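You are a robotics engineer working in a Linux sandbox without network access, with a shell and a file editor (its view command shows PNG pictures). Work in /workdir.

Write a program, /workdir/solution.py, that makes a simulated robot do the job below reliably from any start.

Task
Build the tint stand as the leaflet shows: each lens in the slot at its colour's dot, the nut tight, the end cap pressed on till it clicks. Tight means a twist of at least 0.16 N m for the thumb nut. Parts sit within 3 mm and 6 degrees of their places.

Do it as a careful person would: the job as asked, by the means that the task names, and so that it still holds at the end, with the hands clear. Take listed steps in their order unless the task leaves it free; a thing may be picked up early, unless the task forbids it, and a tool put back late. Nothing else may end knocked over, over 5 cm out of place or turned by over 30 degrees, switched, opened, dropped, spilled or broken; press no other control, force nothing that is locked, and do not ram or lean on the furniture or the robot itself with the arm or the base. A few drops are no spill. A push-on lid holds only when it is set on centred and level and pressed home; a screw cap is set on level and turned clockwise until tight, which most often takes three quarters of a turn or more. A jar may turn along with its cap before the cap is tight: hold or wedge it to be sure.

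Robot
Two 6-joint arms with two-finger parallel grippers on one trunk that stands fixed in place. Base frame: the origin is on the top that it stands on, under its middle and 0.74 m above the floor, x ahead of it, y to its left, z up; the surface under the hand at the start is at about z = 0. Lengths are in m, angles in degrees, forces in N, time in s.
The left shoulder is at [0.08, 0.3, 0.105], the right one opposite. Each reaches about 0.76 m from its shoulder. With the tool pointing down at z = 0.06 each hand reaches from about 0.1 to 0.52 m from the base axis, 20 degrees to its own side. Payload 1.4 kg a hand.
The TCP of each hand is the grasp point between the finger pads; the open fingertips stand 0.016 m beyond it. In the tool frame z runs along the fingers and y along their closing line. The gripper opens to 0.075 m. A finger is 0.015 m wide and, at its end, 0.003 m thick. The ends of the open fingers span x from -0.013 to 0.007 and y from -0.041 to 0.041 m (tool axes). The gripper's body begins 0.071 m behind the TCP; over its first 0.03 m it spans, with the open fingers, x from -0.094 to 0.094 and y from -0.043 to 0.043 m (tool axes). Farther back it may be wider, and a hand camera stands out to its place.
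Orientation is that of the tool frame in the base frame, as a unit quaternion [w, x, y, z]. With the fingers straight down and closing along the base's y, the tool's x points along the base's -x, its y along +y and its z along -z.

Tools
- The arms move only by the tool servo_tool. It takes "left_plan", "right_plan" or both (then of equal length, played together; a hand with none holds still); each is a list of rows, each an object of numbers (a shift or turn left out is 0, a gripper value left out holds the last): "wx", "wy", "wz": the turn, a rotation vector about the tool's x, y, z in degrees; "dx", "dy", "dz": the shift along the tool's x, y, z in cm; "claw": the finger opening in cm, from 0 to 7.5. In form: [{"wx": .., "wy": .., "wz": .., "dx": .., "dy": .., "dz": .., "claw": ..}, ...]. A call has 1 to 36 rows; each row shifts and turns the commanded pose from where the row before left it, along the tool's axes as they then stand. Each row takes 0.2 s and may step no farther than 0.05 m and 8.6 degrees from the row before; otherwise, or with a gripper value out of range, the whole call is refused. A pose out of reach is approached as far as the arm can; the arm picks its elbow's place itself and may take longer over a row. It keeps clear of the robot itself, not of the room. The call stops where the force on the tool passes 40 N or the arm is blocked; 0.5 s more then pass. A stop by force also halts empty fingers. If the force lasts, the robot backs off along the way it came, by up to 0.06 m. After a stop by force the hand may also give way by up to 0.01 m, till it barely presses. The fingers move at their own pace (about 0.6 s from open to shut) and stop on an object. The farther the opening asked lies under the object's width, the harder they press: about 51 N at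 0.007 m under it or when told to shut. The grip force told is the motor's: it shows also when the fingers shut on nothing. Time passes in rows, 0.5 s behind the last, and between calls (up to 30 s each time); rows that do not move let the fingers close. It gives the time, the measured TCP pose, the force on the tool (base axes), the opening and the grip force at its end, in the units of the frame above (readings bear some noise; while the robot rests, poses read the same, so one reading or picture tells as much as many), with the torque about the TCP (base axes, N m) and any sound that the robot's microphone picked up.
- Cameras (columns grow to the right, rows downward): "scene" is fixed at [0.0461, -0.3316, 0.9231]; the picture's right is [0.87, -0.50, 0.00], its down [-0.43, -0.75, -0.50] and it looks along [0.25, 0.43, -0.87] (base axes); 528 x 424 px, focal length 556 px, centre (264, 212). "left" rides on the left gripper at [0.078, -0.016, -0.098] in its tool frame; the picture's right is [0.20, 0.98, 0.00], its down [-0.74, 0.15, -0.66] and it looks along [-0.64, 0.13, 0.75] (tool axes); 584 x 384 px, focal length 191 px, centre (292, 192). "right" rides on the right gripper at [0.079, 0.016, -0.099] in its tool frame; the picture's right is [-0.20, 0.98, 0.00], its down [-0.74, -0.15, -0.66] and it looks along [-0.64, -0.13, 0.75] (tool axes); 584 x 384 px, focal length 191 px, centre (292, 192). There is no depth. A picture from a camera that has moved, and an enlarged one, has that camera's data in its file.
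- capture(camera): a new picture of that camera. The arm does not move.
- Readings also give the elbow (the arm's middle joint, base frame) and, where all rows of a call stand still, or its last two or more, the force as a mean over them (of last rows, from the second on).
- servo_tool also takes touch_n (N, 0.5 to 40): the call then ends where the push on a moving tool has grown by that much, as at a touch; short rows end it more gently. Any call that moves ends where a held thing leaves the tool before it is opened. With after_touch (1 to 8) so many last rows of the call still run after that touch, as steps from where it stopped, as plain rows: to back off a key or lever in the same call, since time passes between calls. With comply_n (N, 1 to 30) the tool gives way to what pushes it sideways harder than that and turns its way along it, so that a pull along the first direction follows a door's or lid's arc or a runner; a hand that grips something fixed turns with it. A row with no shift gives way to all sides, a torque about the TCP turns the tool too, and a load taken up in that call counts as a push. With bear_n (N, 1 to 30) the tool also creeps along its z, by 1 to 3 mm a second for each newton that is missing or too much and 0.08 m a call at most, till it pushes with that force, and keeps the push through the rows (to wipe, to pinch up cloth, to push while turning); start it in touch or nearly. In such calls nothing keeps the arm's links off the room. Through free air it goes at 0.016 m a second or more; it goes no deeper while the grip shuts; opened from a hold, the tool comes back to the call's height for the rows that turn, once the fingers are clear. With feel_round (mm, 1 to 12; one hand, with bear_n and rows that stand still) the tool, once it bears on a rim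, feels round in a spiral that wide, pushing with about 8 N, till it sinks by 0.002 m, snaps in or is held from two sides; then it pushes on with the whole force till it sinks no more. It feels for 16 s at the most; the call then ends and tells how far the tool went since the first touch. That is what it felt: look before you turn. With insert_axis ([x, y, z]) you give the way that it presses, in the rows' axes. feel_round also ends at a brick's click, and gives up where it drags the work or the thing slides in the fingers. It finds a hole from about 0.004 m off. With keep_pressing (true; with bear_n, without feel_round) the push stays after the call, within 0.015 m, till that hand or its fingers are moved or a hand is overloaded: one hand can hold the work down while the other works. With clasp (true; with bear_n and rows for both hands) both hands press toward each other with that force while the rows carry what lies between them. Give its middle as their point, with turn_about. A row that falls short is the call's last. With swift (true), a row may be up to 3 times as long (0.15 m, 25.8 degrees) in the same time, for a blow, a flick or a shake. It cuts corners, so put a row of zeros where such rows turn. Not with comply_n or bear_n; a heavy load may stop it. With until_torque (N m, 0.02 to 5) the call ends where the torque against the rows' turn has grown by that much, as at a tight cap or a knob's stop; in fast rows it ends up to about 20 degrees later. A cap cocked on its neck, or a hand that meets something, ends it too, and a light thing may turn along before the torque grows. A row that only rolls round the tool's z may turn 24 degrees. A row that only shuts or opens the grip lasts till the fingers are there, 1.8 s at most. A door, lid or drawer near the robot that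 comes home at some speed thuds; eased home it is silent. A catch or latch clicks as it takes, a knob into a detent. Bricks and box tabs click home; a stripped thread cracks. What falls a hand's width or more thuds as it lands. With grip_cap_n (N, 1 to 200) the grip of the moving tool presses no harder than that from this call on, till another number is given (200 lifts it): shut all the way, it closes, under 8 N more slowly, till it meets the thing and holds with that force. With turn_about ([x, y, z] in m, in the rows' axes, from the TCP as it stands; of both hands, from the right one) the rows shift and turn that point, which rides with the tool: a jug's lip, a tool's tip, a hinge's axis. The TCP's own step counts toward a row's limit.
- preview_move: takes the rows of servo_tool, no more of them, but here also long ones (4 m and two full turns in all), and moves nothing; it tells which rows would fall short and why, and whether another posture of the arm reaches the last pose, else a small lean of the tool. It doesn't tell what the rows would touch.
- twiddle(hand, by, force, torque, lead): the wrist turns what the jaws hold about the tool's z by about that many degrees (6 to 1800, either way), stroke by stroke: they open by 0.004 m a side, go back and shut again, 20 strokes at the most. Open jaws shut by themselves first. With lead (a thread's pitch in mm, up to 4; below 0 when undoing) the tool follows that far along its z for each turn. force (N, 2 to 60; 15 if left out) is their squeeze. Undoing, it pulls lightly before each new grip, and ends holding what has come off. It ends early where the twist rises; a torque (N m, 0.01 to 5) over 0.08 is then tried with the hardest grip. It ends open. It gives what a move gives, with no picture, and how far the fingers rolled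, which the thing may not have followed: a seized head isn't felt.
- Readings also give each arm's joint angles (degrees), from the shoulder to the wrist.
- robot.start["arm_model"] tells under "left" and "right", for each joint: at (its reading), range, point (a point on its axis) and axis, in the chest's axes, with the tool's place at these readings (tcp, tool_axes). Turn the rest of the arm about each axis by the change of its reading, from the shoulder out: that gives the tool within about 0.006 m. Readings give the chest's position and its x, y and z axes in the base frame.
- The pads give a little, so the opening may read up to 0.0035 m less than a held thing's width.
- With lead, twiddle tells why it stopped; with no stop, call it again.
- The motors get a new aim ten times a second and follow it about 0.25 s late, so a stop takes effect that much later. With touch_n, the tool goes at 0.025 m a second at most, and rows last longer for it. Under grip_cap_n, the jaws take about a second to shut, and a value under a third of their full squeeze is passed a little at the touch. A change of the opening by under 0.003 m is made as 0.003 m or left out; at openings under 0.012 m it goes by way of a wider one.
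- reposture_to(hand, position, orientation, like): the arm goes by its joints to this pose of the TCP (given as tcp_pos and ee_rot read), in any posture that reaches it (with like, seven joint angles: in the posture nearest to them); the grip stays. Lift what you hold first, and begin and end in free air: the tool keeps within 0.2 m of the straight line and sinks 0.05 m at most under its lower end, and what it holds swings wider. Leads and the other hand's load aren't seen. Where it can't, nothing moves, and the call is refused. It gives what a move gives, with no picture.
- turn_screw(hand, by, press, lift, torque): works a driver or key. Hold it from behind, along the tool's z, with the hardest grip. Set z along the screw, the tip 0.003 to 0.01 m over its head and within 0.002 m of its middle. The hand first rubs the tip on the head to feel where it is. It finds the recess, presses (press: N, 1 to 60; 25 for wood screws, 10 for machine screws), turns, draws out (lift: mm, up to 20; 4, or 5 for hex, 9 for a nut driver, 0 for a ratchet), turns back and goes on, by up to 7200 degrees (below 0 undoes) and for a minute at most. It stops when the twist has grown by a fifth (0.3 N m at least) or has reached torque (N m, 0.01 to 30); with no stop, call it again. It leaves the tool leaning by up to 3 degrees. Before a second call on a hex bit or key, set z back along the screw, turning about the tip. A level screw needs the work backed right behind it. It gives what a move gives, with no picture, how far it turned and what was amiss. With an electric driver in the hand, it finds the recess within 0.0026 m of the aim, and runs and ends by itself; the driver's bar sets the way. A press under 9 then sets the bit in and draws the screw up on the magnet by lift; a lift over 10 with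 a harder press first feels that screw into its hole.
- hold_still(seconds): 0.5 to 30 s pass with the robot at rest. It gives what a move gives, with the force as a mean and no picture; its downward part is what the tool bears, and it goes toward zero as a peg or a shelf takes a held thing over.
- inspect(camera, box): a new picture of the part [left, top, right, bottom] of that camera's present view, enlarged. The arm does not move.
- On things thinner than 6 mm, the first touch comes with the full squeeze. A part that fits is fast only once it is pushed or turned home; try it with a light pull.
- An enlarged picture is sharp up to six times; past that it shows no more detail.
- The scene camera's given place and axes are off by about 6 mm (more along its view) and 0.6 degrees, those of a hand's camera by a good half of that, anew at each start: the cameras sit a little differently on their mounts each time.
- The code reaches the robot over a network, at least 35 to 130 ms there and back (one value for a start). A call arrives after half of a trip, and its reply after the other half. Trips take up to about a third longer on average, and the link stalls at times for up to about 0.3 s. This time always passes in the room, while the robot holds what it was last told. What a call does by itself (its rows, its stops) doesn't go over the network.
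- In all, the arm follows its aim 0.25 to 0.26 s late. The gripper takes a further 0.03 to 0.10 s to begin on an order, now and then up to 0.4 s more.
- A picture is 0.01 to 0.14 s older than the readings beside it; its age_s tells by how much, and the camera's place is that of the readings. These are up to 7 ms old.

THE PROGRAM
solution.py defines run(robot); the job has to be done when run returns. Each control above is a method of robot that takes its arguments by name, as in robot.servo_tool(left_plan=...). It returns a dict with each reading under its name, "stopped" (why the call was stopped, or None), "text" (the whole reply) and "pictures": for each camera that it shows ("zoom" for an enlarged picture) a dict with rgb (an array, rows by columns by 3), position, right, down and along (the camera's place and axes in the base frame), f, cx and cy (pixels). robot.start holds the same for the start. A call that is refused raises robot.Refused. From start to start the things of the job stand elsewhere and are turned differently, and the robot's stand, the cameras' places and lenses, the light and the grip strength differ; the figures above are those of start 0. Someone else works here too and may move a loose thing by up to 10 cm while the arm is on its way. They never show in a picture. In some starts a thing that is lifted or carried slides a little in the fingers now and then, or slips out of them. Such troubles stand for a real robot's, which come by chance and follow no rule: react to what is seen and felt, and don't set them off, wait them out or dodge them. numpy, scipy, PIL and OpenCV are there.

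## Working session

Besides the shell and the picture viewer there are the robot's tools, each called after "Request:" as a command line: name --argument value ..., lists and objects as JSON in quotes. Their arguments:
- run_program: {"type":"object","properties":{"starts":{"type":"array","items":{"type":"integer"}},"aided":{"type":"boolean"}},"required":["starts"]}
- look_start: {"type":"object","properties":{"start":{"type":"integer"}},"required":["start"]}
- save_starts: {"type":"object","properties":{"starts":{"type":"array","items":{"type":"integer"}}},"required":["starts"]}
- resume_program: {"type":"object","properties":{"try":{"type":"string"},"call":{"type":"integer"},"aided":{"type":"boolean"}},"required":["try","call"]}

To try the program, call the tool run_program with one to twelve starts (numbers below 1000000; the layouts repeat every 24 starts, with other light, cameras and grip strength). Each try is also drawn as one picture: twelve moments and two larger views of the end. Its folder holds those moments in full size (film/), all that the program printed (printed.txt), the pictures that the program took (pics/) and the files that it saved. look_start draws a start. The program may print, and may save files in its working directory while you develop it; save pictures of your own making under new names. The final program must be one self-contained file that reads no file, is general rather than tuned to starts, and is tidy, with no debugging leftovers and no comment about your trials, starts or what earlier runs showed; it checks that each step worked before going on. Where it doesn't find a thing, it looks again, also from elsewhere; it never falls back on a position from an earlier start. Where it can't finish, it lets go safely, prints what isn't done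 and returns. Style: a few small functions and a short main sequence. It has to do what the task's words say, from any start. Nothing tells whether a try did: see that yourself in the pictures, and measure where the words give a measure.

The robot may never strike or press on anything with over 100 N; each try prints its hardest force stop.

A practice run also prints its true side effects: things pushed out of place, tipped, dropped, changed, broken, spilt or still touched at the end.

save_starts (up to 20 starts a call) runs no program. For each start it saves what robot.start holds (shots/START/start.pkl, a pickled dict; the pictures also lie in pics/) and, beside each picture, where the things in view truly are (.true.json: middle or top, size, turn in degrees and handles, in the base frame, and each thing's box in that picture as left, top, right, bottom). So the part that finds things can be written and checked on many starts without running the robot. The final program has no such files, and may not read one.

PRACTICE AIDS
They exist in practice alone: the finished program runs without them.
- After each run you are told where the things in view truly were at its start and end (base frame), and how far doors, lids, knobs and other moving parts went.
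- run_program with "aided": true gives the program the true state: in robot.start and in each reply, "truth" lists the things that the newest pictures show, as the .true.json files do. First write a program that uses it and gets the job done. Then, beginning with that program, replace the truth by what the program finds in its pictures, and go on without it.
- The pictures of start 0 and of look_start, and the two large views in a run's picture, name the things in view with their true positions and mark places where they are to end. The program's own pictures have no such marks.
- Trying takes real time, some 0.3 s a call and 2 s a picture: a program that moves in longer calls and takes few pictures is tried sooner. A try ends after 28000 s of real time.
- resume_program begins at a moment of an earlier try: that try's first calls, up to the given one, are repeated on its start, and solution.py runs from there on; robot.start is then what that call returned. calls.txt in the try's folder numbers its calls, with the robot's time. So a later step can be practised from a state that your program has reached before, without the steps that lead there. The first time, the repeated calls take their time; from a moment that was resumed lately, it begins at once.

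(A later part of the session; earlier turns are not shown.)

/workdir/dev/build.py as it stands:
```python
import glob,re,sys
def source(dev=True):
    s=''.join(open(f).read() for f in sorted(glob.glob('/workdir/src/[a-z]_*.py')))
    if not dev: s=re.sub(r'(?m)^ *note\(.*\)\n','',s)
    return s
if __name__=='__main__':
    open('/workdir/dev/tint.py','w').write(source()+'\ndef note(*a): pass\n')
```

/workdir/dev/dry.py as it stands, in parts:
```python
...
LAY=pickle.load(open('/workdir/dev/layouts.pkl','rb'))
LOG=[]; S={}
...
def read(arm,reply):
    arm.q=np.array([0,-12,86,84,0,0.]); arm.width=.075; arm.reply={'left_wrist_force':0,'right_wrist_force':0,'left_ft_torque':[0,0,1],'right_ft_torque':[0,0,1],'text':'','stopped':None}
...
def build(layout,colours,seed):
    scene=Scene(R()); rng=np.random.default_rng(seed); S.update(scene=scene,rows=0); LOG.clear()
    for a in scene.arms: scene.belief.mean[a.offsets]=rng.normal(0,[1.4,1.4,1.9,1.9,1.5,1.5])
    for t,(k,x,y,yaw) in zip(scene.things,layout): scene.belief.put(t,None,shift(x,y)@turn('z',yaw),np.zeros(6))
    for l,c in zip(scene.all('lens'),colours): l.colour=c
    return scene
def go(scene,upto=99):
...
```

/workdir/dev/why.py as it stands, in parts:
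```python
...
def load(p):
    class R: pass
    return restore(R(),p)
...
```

```bash
cd /workdir && (python3 dev/dry.py 17 20 22 > /tmp/d1.txt 2>&1 &) ; python3 dev/dry.py 14 0 13 > /tmp/d2.txt 2>&1; sleep 5; cat /tmp/d1.txt /tmp/d2.txt | cut -c1-220; cat dev/mk.py
```

```text
17 ok 28s rows 991s
     1 0 0 -3.1 | 1 0 0 -3.2 | 0 0 0 -3.0 | 1 0 0 -3.3 | 1 0 0 -3.6 | 1 3 0 -4.8 | 1 4 0 -4.2 | 1 3 0 -4.0 | 1 3 0 -4.7 | 0 3 0 -4.6 | 1 5 0 -4.2 | 0 5 0 -4.3
     station [ 0.3   -0.115] 0.0 ['spacer', 'drum']
     carry spacer [ 0.25 -0.19] [ 0.4  -0.32]
     carry drum [ 0.36  -0.025] [ 0.24 -0.46]
     carry stand [ 0.481 -0.21 ] [ 0.3   -0.115]
     stand at [ 0.3   -0.115  0.   ] -127.50000005154193
     carry stand [ 0.3   -0.115] [ 0.3   -0.115]
     stand at [ 0.3   -0.115  0.   ] -90.00000003315911
     !! trouble no free way for the right arm
     draw [ -4.3  -4.3 -30.   -3.9  -5.1 -30. ] 52.6 48.0
     draw grey lens right [np.int64(0), np.int64(5)] [-0.034  0.012  0.   ] 20.0 [-4.2 -3.3 -4.8 -3.2 -4.7 -4.7]
20 ok 19s rows 1033s
14 ok 19s rows 930s
     0 0 0 -3.1 | 1 0 0 -3.5 | 0 0 0 -5.2 | 1 0 0 -3.6 | 0 0 0 -3.6 | 1 0 0 -3.7 | 0 0 0 -3.3 | 1 0 0 -3.6 | 1 3 0 -5.1 | 0 3 0 -5.1 | 1 5 0 -4.5 | 1 5 0 -4.0
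     station [0.24 0.  ] 0.0 []
     carry stand [ 0.285 -0.038] [0.24 0.  ]
     stand at [ 0.24 -0.    0.  ] -150.0000002126351
     carry stand [ 0.24 -0.  ] [0.24 0.  ]
     stand at [ 0.24 -0.    0.  ] 179.99999984137676
     draw [ -3.6  -6.   -5.7 -30.  -30.  -30. ] 80.9 75.5
     draw blue lens left [np.int64(1), np.int64(0)] [-0.035  0.009  0.   ] -20.0 [-3.1 -5.1 -3.3 -3.6 -5.2 -4. ]
0 ok 20s rows 944s
     0 1 0 -3.7 | 1 0 0 -3.3 | 0 0 0 -3.7 | 1 0 0 -3.6 | 0 0 0 -4.5 | 1 0 0 -3.5 | 0 0 0 -3.2 | 1 0 0 -3.4 | 1 0 0 -5.3 | 0 6 0 -5.3 | 0 5 0 -4.2 | 0 5 0 -4.5
     station [0.23  0.005] 0.0 ['small tier', 'collar']
     carry small tier [0.119 0.084] [0.28 0.34]
     carry collar [0.227 0.034] [0.32 0.52]
     carry stand [0.302 0.169] [0.23  0.005]
     stand at [0.23  0.005 0.   ] 22.500000264623008
     carry stand [0.23  0.005] [0.23  0.005]
     stand at [0.23  0.005 0.   ] -6.927940649944283e-09
13 ok 17s rows 975s
     0 0 0 -3.3 | 1 0 0 -3.4 | 0 0 0 -4.8 | 1 0 0 -3.5 | 0 0 0 -3.7 | 1 0 0 -3.5 | 0 0 0 -3.4 | 1 0 0 -3.3 | 1 6 0 -5.2 | 0 3 0 -5.0 | 1 1 0 -5.8 | 1 5 0 -4.2
     station [0.24 0.  ] 0.0 ['collar']
     carry collar [ 0.201 -0.064] [ 0.3  -0.32]
     carry stand [ 0.307 -0.032] [0.24 0.  ]
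     stand at [0.24 0.   0.  ] 172.50000003860555
     carry stand [0.24 0.  ] [0.24 0.  ]
     stand at [0.24 0.   0.  ] -179.99999996924686
     carry large tier [0.233 0.161] [0.26 0.44]
     carry nut [ 0.179 -0.302] [ 0.3  -0.32]
"""writes solution.py: self-contained, with (log) or without a log writer"""
import sys; sys.path.insert(0,'/workdir/dev')
import build
LOG='''

import time
np.set_printoptions(precision=4, suppress=True, linewidth=200)
_S = {"n": 0, "t": 0, "t0": time.time(), "log": None}


def note(*a):
    if _S["log"] is None:
        _S["log"] = open("log.txt", "w")
    if a[0] == "DONE":
        a = ("DONE", a[1], "real %.0f" % (time.time() - _S["t0"]), origin(a[2].stand.pose()), bearing(a[2].stand.pose()))
    print("[%d %.0fs]" % (_S["n"], _S["t"]), *a, file=_S["log"], flush=True)


class _Wrap:
    def __init__(s, robot):
        s._r, s.start, s.Refused = robot, robot.start, robot.Refused

    def __getattr__(s, name):
        def call(**k):
            if time.time() - _S["t0"] > 7000:
                raise SystemExit("too long")
            r = getattr(s._r, name)(**k)
            _S["n"] += 1
            _S["t"] = r.get("time", _S["t"])
            for line in r.get("text", "").split("\\n"):
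                if "heard" in line:
                    note(line)
            return r
        return call


_fit, _run = Scene.fit, run


def _logged_fit(scene, picture, thing, *a):
    before = thing.pose()
    q, x, P = _fit(scene, picture, thing, *a)
    if thing in scene.things:
        note("  fit", picture.arm.name, thing, q and round(q, 2), (untwist(inv(before) @ thing.pose(x)) * np.repeat([1000, 1 / DEG], 3)).round(1), origin(thing.pose(x)), round(bearing(thing.pose(x))))
    return q, x, P


def _traced(name):
    f = globals()[name]

    def g(*a, **k):
        note(name, *[str(getattr(v, "name", v)) for v in a if isinstance(v, (Thing, Arm, str))])
        return f(*a, **k)
    globals()[name] = g


Scene.fit = _logged_fit
for _n in "pick set_down park carry_to recover put_aside find_flat find_lens hand_over pick_anyhow examine check_stand survey".split():
    _traced(_n)


def run(robot):
    _run(_Wrap(robot))
'''
open('/workdir/solution.py','w').write(build.source(True)+LOG if sys.argv[1]=='log' else build.source(False))
```

```bash
cd /workdir && cat /tmp/d1.txt | cut -c1-220 | tail -22; cat > /tmp/d20.py <<'EOF'
import sys; sys.path.insert(0,'/workdir/dev')
from dry import *
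for seed in map(int, sys.argv[2:]):
    s=int(sys.argv[1])
    scene=build(*LAY[s],100+seed)
    r=go(scene)
    print(s,seed,r,[l for l in LOG if 'nut' in l or 'trouble' in l],flush=True)
EOF
(python3 /tmp/d20.py 20 1 2 3 > /tmp/d3.txt 2>&1 &); python3 /tmp/d20.py 20 4 5 6; sleep 4; cat /tmp/d3.txt
```

```text
17 ok 28s rows 991s
     1 0 0 -3.1 | 1 0 0 -3.2 | 0 0 0 -3.0 | 1 0 0 -3.3 | 1 0 0 -3.6 | 1 3 0 -4.8 | 1 4 0 -4.2 | 1 3 0 -4.0 | 1 3 0 -4.7 | 0 3 0 -4.6 | 1 5 0 -4.2 | 0 5 0 -4.3
     station [ 0.3   -0.115] 0.0 ['spacer', 'drum']
     carry spacer [ 0.25 -0.19] [ 0.4  -0.32]
     carry drum [ 0.36  -0.025] [ 0.24 -0.46]
     carry stand [ 0.481 -0.21 ] [ 0.3   -0.115]
     stand at [ 0.3   -0.115  0.   ] -127.50000005154193
     carry stand [ 0.3   -0.115] [ 0.3   -0.115]
     stand at [ 0.3   -0.115  0.   ] -90.00000003315911
     !! trouble no free way for the right arm
     draw [ -4.3  -4.3 -30.   -3.9  -5.1 -30. ] 52.6 48.0
     draw grey lens right [np.int64(0), np.int64(5)] [-0.034  0.012  0.   ] 20.0 [-4.2 -3.3 -4.8 -3.2 -4.7 -4.7]
20 ok 19s rows 1033s
20 4 ok ['carry nut [ 0.136 -0.324] [ 0.28 -0.4 ]']
20 5 ok ['carry nut [ 0.136 -0.324] [ 0.28 -0.4 ]']
20 6 ok ['carry nut [ 0.136 -0.324] [ 0.28 -0.4 ]']
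20 1 ok ['carry nut [ 0.136 -0.324] [ 0.28 -0.4 ]']
20 2 ok ['carry nut [ 0.136 -0.324] [ 0.28 -0.4 ]']
20 3 ok ['carry nut [ 0.136 -0.324] [ 0.28 -0.4 ]']
```

```bash
cd /workdir && tail -8 /tmp/d1.txt | cut -c1-200; python3 dev/mk.py log && python3 -c "import ast;ast.parse(open('solution.py').read())" && python3 -c "
import importlib.util as u; s=u.spec_from_file_location('s','solution.py'); m=u.module_from_spec(s); s.loader.exec_module(m); print('import ok')" && rm -rf src_061 && cp -r src src_061; python3 -m pyflakes solution.py 2>&1 | head; pgrep -fa dry.py
```

```text
     station [0.24 0.  ] 0.001500000000000029 ['small tier', 'collar', 'nut']
     carry small tier [0.163 0.121] [0.36 0.38]
     carry collar [ 0.118 -0.024] [ 0.3 -0.3]
     carry nut [0.316 0.031] [0.16 0.52]
     carry stand [0.349 0.143] [0.24 0.  ]
     stand at [ 0.24 -0.    0.  ] 52.500000040063
     carry stand [ 0.24 -0.  ] [0.24 0.  ]
     stand at [ 0.24 -0.    0.  ] 89.99999988271642
import ok
python3.13: No module named pyflakes
```

Request:
run_program --starts '[65,68,70,72,73,74,75,76,77,78]'

```text
start 65: the program ran to its end; ended at 2044 s after 1065 calls; force stops 0; side effects: none; picture: runs/061_start65/film.png
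truly, at the start (base frame, m): spindle base middle [0.481, -0.21, 0.1], turned -59.0 degrees; foot collar middle [0.402, -0.12, 0.007], turned 91.0 degrees; sample lens middle [0.698, -0.383, 0.031], turned -49.0 degrees; sample lens middle [0.216, 0.016, 0.031], turned -55.0 degrees; sample lens middle [0.624, -0.37, 0.031], turned -49.0 degrees; sample lens middle [0.221, 0.091, 0.031], turned -55.0 degrees; sample lens middle [0.622, -0.295, 0.031], turned -49.0 degrees; sample lens middle [0.149, 0.11, 0.031], turned -55.0 degrees; sample lens middle [0.662, -0.414, 0.031], turned -49.0 degrees; sample lens middle [0.188, 0.138, 0.031], turned -55.0 degrees; large tier middle [0.137, -0.119, 0.015], turned 105.0 degrees; sample lens middle [0.586, -0.326, 0.031], turned -49.0 degrees; sample lens middle [0.182, 0.063, 0.031], turned -55.0 degrees; sample lens middle [0.255, 0.044, 0.031], turned -55.0 degrees; sample lens middle [0.66, -0.339, 0.031], turned -49.0 degrees; small tier middle [0.35, -0.425, 0.015], turned -164.0 degrees
truly, at the end (base frame, m): spindle base middle [0.3, -0.116, 0.1], turned 3.0 degrees; foot collar middle [0.299, -0.116, 0.021], turned 36.0 degrees; sample lens middle [0.303, -0.176, 0.057], turned 3.0 degrees; sample lens middle [0.345, -0.156, 0.057], turned -131.0 degrees; sample lens middle [0.359, -0.113, 0.057], turned 93.0 degrees; sample lens middle [0.34, -0.072, 0.057], turned -40.0 degrees; sample lens middle [0.296, -0.058, 0.057], turned 3.0 degrees; sample lens middle [0.253, -0.075, 0.057], turned -132.0 degrees; sample lens middle [0.24, -0.12, 0.057], turned 95.0 degrees; sample lens middle [0.261, -0.16, 0.057], turned 138.0 degrees; large tier middle [0.3, -0.116, 0.043], turned 3.0 degrees; sample lens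 middle [0.302, -0.148, 0.115], turned 4.0 degrees; sample lens middle [0.331, -0.114, 0.115], turned -84.0 degrees; sample lens middle [0.298, -0.085, 0.115], turned 5.0 degrees; sample lens middle [0.269, -0.119, 0.115], turned 95.0 degrees; small tier middle [0.3, -0.116, 0.101], turned 4.0 degrees
The tint stand is built.

start 68: the program ran to its end; ended at 2083 s after 1105 calls; force stops 0; side effects: none; picture: runs/061_start68/film.png
truly, at the start (base frame, m): spindle base middle [0.325, -0.069, 0.1], turned -157.0 degrees; foot collar middle [0.328, -0.333, 0.007], turned 136.0 degrees; sample lens middle [0.556, -0.417, 0.031], turned -84.0 degrees; sample lens middle [0.43, 0.199, 0.031], turned -92.0 degrees; sample lens middle [0.503, -0.364, 0.031], turned -84.0 degrees; sample lens middle [0.48, 0.256, 0.031], turned -92.0 degrees; sample lens middle [0.544, -0.301, 0.031], turned -84.0 degrees; sample lens middle [0.434, 0.315, 0.031], turned -92.0 degrees; sample lens middle [0.509, -0.422, 0.031], turned -84.0 degrees; sample lens middle [0.482, 0.314, 0.031], turned -92.0 degrees; large tier middle [0.256, 0.172, 0.015], turned 30.0 degrees; sample lens middle [0.497, -0.306, 0.031], turned -84.0 degrees; sample lens middle [0.432, 0.257, 0.031], turned -92.0 degrees; sample lens middle [0.478, 0.198, 0.031], turned -92.0 degrees; sample lens middle [0.55, -0.359, 0.031], turned -84.0 degrees; small tier middle [0.11, -0.142, 0.015], turned 31.0 degrees
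truly, at the end (base frame, m): spindle base middle [0.242, 0.0, 0.1], turned -93.0 degrees; sample lens middle [0.183, 0.004, 0.057], turned 88.0 degrees; sample lens middle [0.198, -0.04, 0.057], turned -48.0 degrees; sample lens middle [0.239, -0.06, 0.057], turned -3.0 degrees; sample lens middle [0.283, -0.044, 0.057], turned -137.0 degrees; sample lens middle [0.302, -0.003, 0.057], turned 87.0 degrees; sample lens middle [0.287, 0.04, 0.057], turned 133.0 degrees; sample lens middle [0.246, 0.06, 0.057], turned -3.0 degrees; sample lens middle [0.203, 0.045, 0.057], turned 42.0 degrees; large tier middle [0.242, 0.0, 0.043], turned -93.0 degrees; sample lens middle [0.273, 0.0, 0.115], turned 86.0 degrees; sample lens middle [0.243, 0.031, 0.115], turned -2.0 degrees; sample lens middle [0.211, 0.002, 0.115], turned -94.0 degrees; sample lens middle [0.242, -0.03, 0.115], turned -4.0 degrees; small tier middle [0.242, 0.001, 0.101], turned -92.0 degrees; tier spacer middle [0.242, 0.0, 0.13], turned 20.0 degrees
The tint stand is built.

start 70: the program ran to its end; ended at 1946 s after 1022 calls; force stops 0; side effects: none; picture: runs/061_start70/film.png
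truly, at the start (base frame, m): spindle base middle [0.349, 0.143, 0.1], turned 174.0 degrees; foot collar middle [0.136, -0.019, 0.007], turned -122.0 degrees; sample lens middle [0.431, -0.15, 0.031], turned -90.0 degrees; sample lens middle [0.372, 0.469, 0.031], turned -103.0 degrees; sample lens middle [0.383, -0.092, 0.031], turned -90.0 degrees; sample lens middle [0.432, 0.514, 0.031], turned -103.0 degrees; sample lens middle [0.431, -0.034, 0.031], turned -90.0 degrees; sample lens middle [0.399, 0.581, 0.031], turned -103.0 degrees; sample lens middle [0.383, -0.15, 0.031], turned -90.0 degrees; sample lens middle [0.445, 0.57, 0.031], turned -103.0 degrees; large tier middle [0.239, 0.309, 0.015], turned -91.0 degrees; sample lens middle [0.383, -0.034, 0.031], turned -90.0 degrees; sample lens middle [0.385, 0.525, 0.031], turned -103.0 degrees; sample lens middle [0.418, 0.457, 0.031], turned -103.0 degrees; sample lens middle [0.431, -0.092, 0.031], turned -90.0 degrees; small tier middle [0.163, 0.121, 0.015], turned -83.0 degrees
truly, at the end (base frame, m): spindle base middle [0.241, -0.021, 0.1], turned 97.0 degrees; sample lens middle [0.301, -0.018, 0.057], turned -88.0 degrees; sample lens middle [0.282, 0.024, 0.057], turned 138.0 degrees; sample lens middle [0.239, 0.039, 0.057], turned 3.0 degrees; sample lens middle [0.197, 0.02, 0.057], turned 46.0 degrees; sample lens middle [0.181, -0.023, 0.057], turned -89.0 degrees; sample lens middle [0.201, -0.065, 0.057], turned 138.0 degrees; sample lens middle [0.244, -0.08, 0.057], turned -178.0 degrees; sample lens middle [0.285, -0.061, 0.057], turned 49.0 degrees; large tier middle [0.241, -0.021, 0.043], turned 93.0 degrees; sample lens middle [0.273, -0.019, 0.115], turned -87.0 degrees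; sample lens middle [0.244, -0.052, 0.115], turned -175.0 degrees; sample lens middle [0.21, -0.023, 0.115], turned 93.0 degrees; sample lens middle [0.239, 0.01, 0.115], turned 5.0 degrees; small tier middle [0.241, -0.021, 0.101], turned 94.0 degrees; tier spacer middle [0.24, -0.02, 0.13], turned 42.0 degrees
The tint stand is built.

start 72: the program ran to its end; ended at 1671 s after 935 calls; force stops 0; side effects: none; picture: runs/061_start72/film.png
truly, at the start (base frame, m): spindle base middle [0.302, 0.169, 0.1], turned 143.0 degrees; foot collar middle [0.24, 0.038, 0.007], turned -78.0 degrees; sample lens middle [0.488, -0.188, 0.031], turned -88.0 degrees; sample lens middle [0.423, 0.321, 0.031], turned -65.0 degrees; sample lens middle [0.439, -0.131, 0.031], turned -88.0 degrees; sample lens middle [0.442, 0.394, 0.031], turned -65.0 degrees; sample lens middle [0.485, -0.072, 0.031], turned -88.0 degrees; sample lens middle [0.374, 0.427, 0.031], turned -65.0 degrees; sample lens middle [0.44, -0.189, 0.031], turned -88.0 degrees; sample lens middle [0.418, 0.447, 0.031], turned -65.0 degrees; large tier middle [0.157, 0.471, 0.015], turned 115.0 degrees; sample lens middle [0.437, -0.073, 0.031], turned -88.0 degrees; sample lens middle [0.398, 0.374, 0.031], turned -65.0 degrees; sample lens middle [0.466, 0.341, 0.031], turned -65.0 degrees; sample lens middle [0.487, -0.13, 0.031], turned -88.0 degrees; small tier middle [0.119, 0.084, 0.015], turned 65.0 degrees
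truly, at the end (base frame, m): spindle base middle [0.255, 0.003, 0.1], turned 93.0 degrees; sample lens middle [0.315, 0.007, 0.057], turned -86.0 degrees; sample lens middle [0.251, 0.064, 0.057], turned -176.0 degrees; sample lens middle [0.21, 0.042, 0.057], turned -131.0 degrees; sample lens middle [0.195, -0.002, 0.057], turned -85.0 degrees; sample lens middle [0.216, -0.043, 0.057], turned -40.0 degrees; sample lens middle [0.26, -0.057, 0.057], turned -176.0 degrees; sample lens middle [0.301, -0.036, 0.057], turned -129.0 degrees; large tier middle [0.255, 0.003, 0.043], turned 94.0 degrees; sample lens middle [0.225, 0.001, 0.115], turned -87.0 degrees; sample lens middle [0.254, 0.033, 0.115], turned 3.0 degrees; sample lens middle [0.287, 0.004, 0.115], turned -87.0 degrees; sample lens middle [0.258, -0.028, 0.115], turned -177.0 degrees; small tier middle [0.256, 0.003, 0.101], turned 93.0 degrees; tier spacer middle [0.255, 0.003, 0.13], turned 7.0 degrees; name drum middle [0.255, 0.002, 0.157], turned 124.0 degrees
The tint stand is built.

start 73: the program ran to its end; ended at 2120 s after 1139 calls; force stops 0; side effects: none; picture: runs/061_start73/film.png
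truly, at the start (base frame, m): spindle base middle [0.35, -0.125, 0.1], turned 56.0 degrees; foot collar middle [0.366, 0.015, 0.007], turned -4.0 degrees; sample lens middle [0.468, -0.404, 0.031], turned -113.0 degrees; sample lens middle [0.44, 0.039, 0.031], turned -86.0 degrees; sample lens middle [0.446, -0.332, 0.031], turned -113.0 degrees; sample lens middle [0.484, 0.1, 0.031], turned -86.0 degrees; sample lens middle [0.512, -0.297, 0.031], turned -113.0 degrees; sample lens middle [0.432, 0.154, 0.031], turned -86.0 degrees; sample lens middle [0.423, -0.386, 0.031], turned -113.0 degrees; sample lens middle [0.48, 0.158, 0.031], turned -86.0 degrees; large tier middle [0.249, 0.206, 0.015], turned -17.0 degrees; sample lens middle [0.468, -0.279, 0.031], turned -113.0 degrees; sample lens middle [0.436, 0.096, 0.031], turned -86.0 degrees; sample lens middle [0.488, 0.042, 0.031], turned -86.0 degrees; sample lens middle [0.49, -0.351, 0.031], turned -113.0 degrees; small tier middle [0.18, -0.348, 0.015], turned 78.0 degrees
truly, at the end (base frame, m): spindle base middle [0.242, -0.007, 0.1], turned 83.0 degrees; sample lens middle [0.304, -0.013, 0.057], turned -96.0 degrees; sample lens middle [0.289, 0.031, 0.057], turned -49.0 degrees; sample lens middle [0.205, 0.04, 0.057], turned -143.0 degrees; sample lens middle [0.183, 0.0, 0.057], turned -94.0 degrees; sample lens middle [0.196, -0.044, 0.057], turned -53.0 degrees; sample lens middle [0.237, -0.066, 0.057], turned 174.0 degrees; sample lens middle [0.28, -0.053, 0.057], turned -139.0 degrees; large tier middle [0.243, -0.006, 0.043], turned 84.0 degrees; sample lens middle [0.273, -0.01, 0.115], turned -98.0 degrees; sample lens middle [0.246, 0.024, 0.115], turned -5.0 degrees; sample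 lens middle [0.212, -0.004, 0.115], turned -95.0 degrees; sample lens middle [0.239, -0.038, 0.115], turned 174.0 degrees; small tier middle [0.242, -0.007, 0.101], turned 84.0 degrees; tier spacer middle [0.243, -0.007, 0.13], turned 27.0 degrees; name drum middle [0.242, -0.007, 0.157], turned -8.0 degrees
The tint stand is built.

start 74: the program ran to its end; ended at 2072 s after 1109 calls; force stops 0; side effects: none; picture: runs/061_start74/film.png
truly, at the start (base frame, m): spindle base middle [0.177, 0.187, 0.1], turned 80.0 degrees; foot collar middle [0.232, 0.07, 0.007], turned -55.0 degrees; sample lens middle [0.498, -0.137, 0.031], turned -92.0 degrees; sample lens middle [0.4, 0.396, 0.031], turned -94.0 degrees; sample lens middle [0.452, -0.077, 0.031], turned -92.0 degrees; sample lens middle [0.452, 0.45, 0.031], turned -94.0 degrees; sample lens middle [0.503, -0.021, 0.031], turned -92.0 degrees; sample lens middle [0.408, 0.511, 0.031], turned -94.0 degrees; sample lens middle [0.45, -0.135, 0.031], turned -92.0 degrees; sample lens middle [0.456, 0.508, 0.031], turned -94.0 degrees; large tier middle [0.283, 0.43, 0.015], turned 94.0 degrees; sample lens middle [0.455, -0.019, 0.031], turned -92.0 degrees; sample lens middle [0.404, 0.453, 0.031], turned -94.0 degrees; sample lens middle [0.448, 0.392, 0.031], turned -94.0 degrees; sample lens middle [0.5, -0.079, 0.031], turned -92.0 degrees; small tier middle [0.43, 0.147, 0.015], turned -129.0 degrees
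truly, at the end (base frame, m): spindle base middle [0.245, 0.002, 0.1], turned -5.0 degrees; sample lens middle [0.238, -0.057, 0.057], turned 173.0 degrees; sample lens middle [0.282, -0.045, 0.057], turned 40.0 degrees; sample lens middle [0.303, -0.005, 0.057], turned -96.0 degrees; sample lens middle [0.292, 0.039, 0.057], turned 130.0 degrees; sample lens middle [0.252, 0.061, 0.057], turned 174.0 degrees; sample lens middle [0.208, 0.049, 0.057], turned 38.0 degrees; sample lens middle [0.185, 0.009, 0.057], turned -95.0 degrees; sample lens middle [0.198, -0.035, 0.057], turned 128.0 degrees; large tier middle [0.245, 0.002, 0.043], turned -6.0 degrees; sample lens middle [0.249, 0.033, 0.115], turned -7.0 degrees; sample lens middle [0.276, -0.002, 0.115], turned 83.0 degrees; sample lens middle [0.241, -0.029, 0.115], turned 172.0 degrees; sample lens middle [0.216, 0.006, 0.115], turned -97.0 degrees; small tier middle [0.245, 0.002, 0.101], turned -7.0 degrees; tier spacer middle [0.245, 0.003, 0.13], turned -104.0 degrees
The tint stand is built.

start 75: the program ran to its end; ended at 1829 s after 929 calls; force stops 0; side effects: none; picture: runs/061_start75/film.png
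truly, at the start (base frame, m): spindle base middle [0.295, -0.071, 0.1], turned -3.0 degrees; foot collar middle [0.319, -0.29, 0.007], turned -61.0 degrees; sample lens middle [0.548, -0.361, 0.031], turned -77.0 degrees; sample lens middle [0.413, 0.236, 0.031], turned -91.0 degrees; sample lens middle [0.488, -0.316, 0.031], turned -77.0 degrees; sample lens middle [0.463, 0.293, 0.031], turned -91.0 degrees; sample lens middle [0.521, -0.248, 0.031], turned -77.0 degrees; sample lens middle [0.416, 0.352, 0.031], turned -91.0 degrees; sample lens middle [0.501, -0.372, 0.031], turned -77.0 degrees; sample lens middle [0.464, 0.351, 0.031], turned -91.0 degrees; large tier middle [0.259, 0.164, 0.015], turned -15.0 degrees; sample lens middle [0.474, -0.259, 0.031], turned -77.0 degrees; sample lens middle [0.415, 0.294, 0.031], turned -91.0 degrees; sample lens middle [0.461, 0.235, 0.031], turned -91.0 degrees; sample lens middle [0.534, -0.304, 0.031], turned -77.0 degrees; small tier middle [0.184, -0.31, 0.015], turned 13.0 degrees
truly, at the end (base frame, m): spindle base middle [0.248, -0.011, 0.1], turned -1.0 degrees; sample lens middle [0.249, -0.071, 0.057], turned 1.0 degrees; sample lens middle [0.291, -0.052, 0.057], turned -132.0 degrees; sample lens middle [0.309, -0.01, 0.057], turned 91.0 degrees; sample lens middle [0.204, 0.031, 0.057], turned 46.0 degrees; sample lens middle [0.188, -0.012, 0.057], turned 93.0 degrees; sample lens middle [0.206, -0.054, 0.057], turned 136.0 degrees; large tier middle [0.248, -0.011, 0.043], turned 1.0 degrees; sample lens middle [0.249, -0.041, 0.115], turned -1.0 degrees; sample lens middle [0.279, -0.011, 0.115], turned -88.0 degrees; sample lens middle [0.248, 0.02, 0.115], turned 2.0 degrees; sample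 lens middle [0.217, -0.011, 0.115], turned 91.0 degrees; small tier middle [0.248, -0.011, 0.101], turned 0.0 degrees; tier spacer middle [0.248, -0.01, 0.13], turned 21.0 degrees; name drum middle [0.248, -0.01, 0.157], turned -138.0 degrees; thumb nut middle [0.248, -0.011, 0.177], turned -46.0 degrees
The tint stand is built.

start 76: the program ran to its end; ended at 1748 s after 954 calls; force stops 0; side effects: none; picture: runs/061_start76/film.png
truly, at the start (base frame, m): spindle base middle [0.253, -0.028, 0.1], turned -26.0 degrees; foot collar middle [0.208, -0.376, 0.007], turned 92.0 degrees; sample lens middle [0.48, -0.341, 0.031], turned -93.0 degrees; sample lens middle [0.413, 0.153, 0.031], turned -101.0 degrees; sample lens middle [0.435, -0.281, 0.031], turned -93.0 degrees; sample lens middle [0.471, 0.2, 0.031], turned -101.0 degrees; sample lens middle [0.485, -0.225, 0.031], turned -93.0 degrees; sample lens middle [0.436, 0.266, 0.031], turned -101.0 degrees; sample lens middle [0.432, -0.339, 0.031], turned -93.0 degrees; sample lens middle [0.483, 0.257, 0.031], turned -101.0 degrees; large tier middle [0.234, 0.218, 0.015], turned -138.0 degrees; sample lens middle [0.437, -0.223, 0.031], turned -93.0 degrees; sample lens middle [0.424, 0.209, 0.031], turned -101.0 degrees; sample lens middle [0.46, 0.143, 0.031], turned -101.0 degrees; sample lens middle [0.483, -0.283, 0.031], turned -93.0 degrees; small tier middle [0.198, -0.206, 0.015], turned -34.0 degrees
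truly, at the end (base frame, m): spindle base middle [0.23, -0.012, 0.1], turned -15.0 degrees; sample lens middle [0.213, -0.069, 0.057], turned -15.0 degrees; sample lens middle [0.2, -0.004, 0.115], turned -104.0 degrees; sample lens middle [0.287, -0.028, 0.057], turned -105.0 degrees; sample lens middle [0.282, 0.018, 0.057], turned -60.0 degrees; sample lens middle [0.246, 0.046, 0.057], turned 165.0 degrees; sample lens middle [0.2, 0.041, 0.057], turned 29.0 degrees; sample lens middle [0.172, 0.005, 0.057], turned 75.0 degrees; sample lens middle [0.179, -0.04, 0.057], turned 120.0 degrees; large tier middle [0.229, -0.012, 0.043], turned -15.0 degrees; sample lens middle [0.26, -0.019, 0.115], turned -104.0 degrees; sample lens middle [0.223, -0.042, 0.115], turned 167.0 degrees; sample lens middle [0.237, 0.018, 0.115], turned 167.0 degrees; sample lens middle [0.259, -0.064, 0.057], turned -150.0 degrees; small tier middle [0.23, -0.012, 0.101], turned -14.0 degrees; tier spacer middle [0.23, -0.012, 0.13], turned 121.0 degrees
The tint stand is built.

start 77: the program ran to its end; ended at 1952 s after 1057 calls; force stops 0; side effects: none; picture: runs/061_start77/film.png
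truly, at the start (base frame, m): spindle base middle [0.285, -0.073, 0.1], turned 59.0 degrees; foot collar middle [0.477, -0.02, 0.007], turned 127.0 degrees; sample lens middle [0.517, -0.425, 0.031], turned -58.0 degrees; sample lens middle [0.443, 0.093, 0.031], turned -89.0 degrees; sample lens middle [0.446, -0.402, 0.031], turned -58.0 degrees; sample lens middle [0.489, 0.152, 0.031], turned -89.0 degrees; sample lens middle [0.456, -0.327, 0.031], turned -58.0 degrees; sample lens middle [0.44, 0.209, 0.031], turned -89.0 degrees; sample lens middle [0.477, -0.451, 0.031], turned -58.0 degrees; sample lens middle [0.488, 0.21, 0.031], turned -89.0 degrees; large tier middle [0.28, 0.214, 0.015], turned -112.0 degrees; sample lens middle [0.415, -0.353, 0.031], turned -58.0 degrees; sample lens middle [0.441, 0.151, 0.031], turned -89.0 degrees; sample lens middle [0.491, 0.094, 0.031], turned -89.0 degrees; sample lens middle [0.487, -0.376, 0.031], turned -58.0 degrees; small tier middle [0.192, -0.251, 0.015], turned 53.0 degrees
truly, at the end (base frame, m): spindle base middle [0.236, 0.004, 0.1], turned 83.0 degrees; sample lens middle [0.283, 0.042, 0.057], turned 128.0 degrees; sample lens middle [0.232, -0.027, 0.115], turned 172.0 degrees; sample lens middle [0.199, 0.051, 0.057], turned -141.0 degrees; sample lens middle [0.177, 0.01, 0.057], turned 85.0 degrees; sample lens middle [0.267, 0.0, 0.115], turned -97.0 degrees; sample lens middle [0.23, -0.055, 0.057], turned -6.0 degrees; sample lens middle [0.274, -0.042, 0.057], turned -139.0 degrees; large tier middle [0.236, 0.004, 0.043], turned 84.0 degrees; sample lens middle [0.19, -0.034, 0.057], turned 130.0 degrees; sample lens middle [0.241, 0.035, 0.115], turned -8.0 degrees; sample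 lens middle [0.207, 0.009, 0.115], turned -98.0 degrees; sample lens middle [0.294, -0.002, 0.057], turned 84.0 degrees; small tier middle [0.236, 0.004, 0.101], turned 82.0 degrees; tier spacer middle [0.236, 0.004, 0.13], turned 154.0 degrees; name drum middle [0.236, 0.004, 0.157], turned 106.0 degrees
The tint stand is built.

start 78: the program ran to its end; ended at 1818 s after 987 calls; force stops 0; side effects: none; picture: runs/061_start78/film.png
truly, at the start (base frame, m): spindle base middle [0.203, -0.056, 0.1], turned -89.0 degrees; sample lens middle [0.391, -0.305, 0.031], turned -72.0 degrees; sample lens middle [0.379, 0.175, 0.031], turned -89.0 degrees; sample lens middle [0.328, -0.265, 0.031], turned -72.0 degrees; sample lens middle [0.426, 0.233, 0.031], turned -89.0 degrees; sample lens middle [0.356, -0.195, 0.031], turned -72.0 degrees; sample lens middle [0.378, 0.291, 0.031], turned -89.0 degrees; sample lens middle [0.345, -0.32, 0.031], turned -72.0 degrees; sample lens middle [0.426, 0.291, 0.031], turned -89.0 degrees; large tier middle [0.226, 0.14, 0.015], turned 67.0 degrees; sample lens middle [0.31, -0.21, 0.031], turned -72.0 degrees; sample lens middle [0.378, 0.233, 0.031], turned -89.0 degrees; sample lens middle [0.427, 0.175, 0.031], turned -89.0 degrees; sample lens middle [0.373, -0.25, 0.031], turned -72.0 degrees; small tier middle [0.179, -0.222, 0.015], turned 14.0 degrees; tier spacer middle [0.186, -0.485, 0.014], turned -128.0 degrees
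truly, at the end (base frame, m): spindle base middle [0.226, -0.018, 0.1], turned -94.0 degrees; sample lens middle [0.167, -0.014, 0.057], turned 88.0 degrees; sample lens middle [0.182, -0.058, 0.057], turned -48.0 degrees; sample lens middle [0.223, -0.076, 0.057], turned -4.0 degrees; sample lens middle [0.266, -0.064, 0.057], turned -140.0 degrees; sample lens middle [0.288, -0.022, 0.057], turned -94.0 degrees; sample lens middle [0.272, 0.021, 0.057], turned -47.0 degrees; sample lens middle [0.231, 0.042, 0.057], turned -2.0 degrees; sample lens middle [0.187, 0.027, 0.057], turned -141.0 degrees; large tier middle [0.227, -0.018, 0.043], turned -94.0 degrees; sample lens middle [0.198, -0.016, 0.115], turned -94.0 degrees; sample lens middle [0.229, 0.013, 0.115], turned -6.0 degrees; sample lens middle [0.258, -0.02, 0.115], turned -94.0 degrees; sample lens middle [0.225, -0.049, 0.115], turned 174.0 degrees; small tier middle [0.227, -0.018, 0.101], turned -94.0 degrees; tier spacer middle [0.226, -0.018, 0.13], turned 10.0 degrees
The tint stand is built.
```

```bash
cd /workdir && python3 - <<'EOF'
import pickle
LAY=pickle.load(open('dev/layouts.pkl','rb'))
for k in range(24): print(k, LAY[k][1])
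EOF
sed -n '/^DOTS/,/^$/p' src/a_base.py; ls runs/061_start76 runs/061_start76/film; for s in 65 68 70 72 73 74 75 76 77 78; do echo "== $s"; grep -E '!! trouble|cap at|heard' runs/061_start$s/log.txt | cut -c1-150 | awk '{$1="";$2="";print}' | sort | uniq -c; done
```

```text
0 ['red', 'brown', 'teal', 'purple', 'yellow', 'grey', 'grey', 'green', 'pink', 'orange', 'brown', 'blue']
1 ['grey', 'green', 'pink', 'orange', 'brown', 'blue', 'red', 'brown', 'teal', 'purple', 'yellow', 'grey']
2 ['purple', 'green', 'pink', 'yellow', 'brown', 'blue', 'red', 'brown', 'teal', 'grey', 'orange', 'grey']
3 ['grey', 'green', 'pink', 'orange', 'brown', 'blue', 'red', 'brown', 'teal', 'purple', 'yellow', 'grey']
4 ['grey', 'green', 'pink', 'orange', 'brown', 'blue', 'red', 'brown', 'teal', 'purple', 'yellow', 'grey']
5 ['grey', 'green', 'pink', 'brown', 'brown', 'blue', 'red', 'orange', 'teal', 'purple', 'yellow', 'grey']
6 ['red', 'yellow', 'teal', 'purple', 'orange', 'grey', 'grey', 'green', 'pink', 'brown', 'brown', 'blue']
7 ['grey', 'green', 'pink', 'brown', 'brown', 'blue', 'red', 'orange', 'teal', 'purple', 'yellow', 'grey']
8 ['red', 'brown', 'teal', 'purple', 'yellow', 'grey', 'grey', 'green', 'pink', 'orange', 'brown', 'blue']
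9 ['grey', 'green', 'pink', 'orange', 'brown', 'blue', 'red', 'brown', 'teal', 'purple', 'yellow', 'grey']
10 ['red', 'brown', 'teal', 'purple', 'yellow', 'grey', 'grey', 'green', 'pink', 'orange', 'brown', 'blue']
11 ['grey', 'green', 'pink', 'orange', 'brown', 'blue', 'red', 'brown', 'teal', 'purple', 'yellow', 'grey']
12 ['grey', 'yellow', 'purple', 'teal', 'brown', 'red', 'blue', 'brown', 'orange', 'pink', 'green', 'grey']
13 ['grey', 'yellow', 'purple', 'teal', 'brown', 'red', 'blue', 'brown', 'orange', 'pink', 'green', 'grey']
14 ['grey', 'yellow', 'purple', 'teal', 'brown', 'red', 'blue', 'brown', 'orange', 'pink', 'green', 'grey']
15 ['grey', 'yellow', 'purple', 'teal', 'brown', 'red', 'blue', 'brown', 'orange', 'pink', 'green', 'grey']
16 ['grey', 'yellow', 'purple', 'teal', 'brown', 'red', 'blue', 'brown', 'orange', 'pink', 'green', 'grey']
17 ['grey', 'yellow', 'purple', 'teal', 'brown', 'red', 'blue', 'brown', 'orange', 'pink', 'green', 'grey']
18 ['grey', 'yellow', 'purple', 'teal', 'brown', 'red', 'blue', 'brown', 'orange', 'pink', 'green', 'grey']
19 ['grey', 'yellow', 'purple', 'teal', 'brown', 'red', 'blue', 'brown', 'orange', 'pink', 'green', 'grey']
20 ['grey', 'yellow', 'purple', 'teal', 'brown', 'red', 'blue', 'brown', 'orange', 'pink', 'green', 'grey']
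21 ['grey', 'yellow', 'purple', 'teal', 'brown', 'red', 'blue', 'brown', 'orange', 'pink', 'green', 'grey']
22 ['grey', 'yellow', 'purple', 'teal', 'brown', 'red', 'blue', 'brown', 'orange', 'pink', 'green', 'grey']
23 ['grey', 'yellow', 'purple', 'teal', 'brown', 'red', 'blue', 'brown', 'orange', 'pink', 'green', 'grey']
DOTS = {"large tier": ["red", "orange", "yellow", "green", "teal", "blue", "purple", "pink"],
        "small tier": ["grey", "brown", "grey", "brown"]}
SLOT_RADIUS, DOT_BEYOND = {"large tier": 0.06005, "small tier": 0.03105}, 0.00955
CENTRE = shift(z=LENS_MIDDLE)
RACK_PLACES = [shift(x, y, 0.006) for y in (-0.024, 0.024) for x in (-0.058, 0, 0.058)]

runs/061_start76:
calls.txt
film
film.png
log.txt
pics
printed.txt
solution.py

runs/061_start76/film:
00_0s.png
01_54s.png
02_113s.png
03_169s.png
04_276s.png
05_398s.png
06_629s.png
07_864s.png
08_1071s.png
09_1262s.png
10_1572s.png
11_1748s.png
== 65
      1   cap at 0.19041407768813698 True
      1   heard: snap
      1   heard: thud
== 68
      1   !! trouble the collar is not where it was
      1   cap at 0.19071374667991875 True
      1   heard: snap
      1   heard: thud
== 70
      1   !! trouble the left arm was stopped: stopped in row 6 (left hand): the held thing left the tool; the commanded pose is now the measured on
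      1   cap at 0.19065707453317765 True
      1   heard: snap
      1   heard: thud
== 72
      1   cap at 0.19030828667420435 True
      1   heard: snap
      1   heard: thud
== 73
      1   cap at 0.19043893057465516 True
      1   heard: snap
      1   heard: thud
== 74
      1   cap at 0.19110514543584048 True
      1   heard: snap
      1   heard: thud
== 75
      1   cap at 0.19075218271561117 True
      1   heard: snap
      1   heard: thud
== 76
      1   cap at 0.18985118419684258 True
      1   heard: snap
      1   heard: thud
== 77
      1   !! trouble the spacer is not where it was
      1   cap at 0.1904523700622204 True
      1   heard: snap
      1   heard: thud
== 78
      1   cap at 0.19071438020889267 True
      1   heard: snap
      1   heard: thud
```

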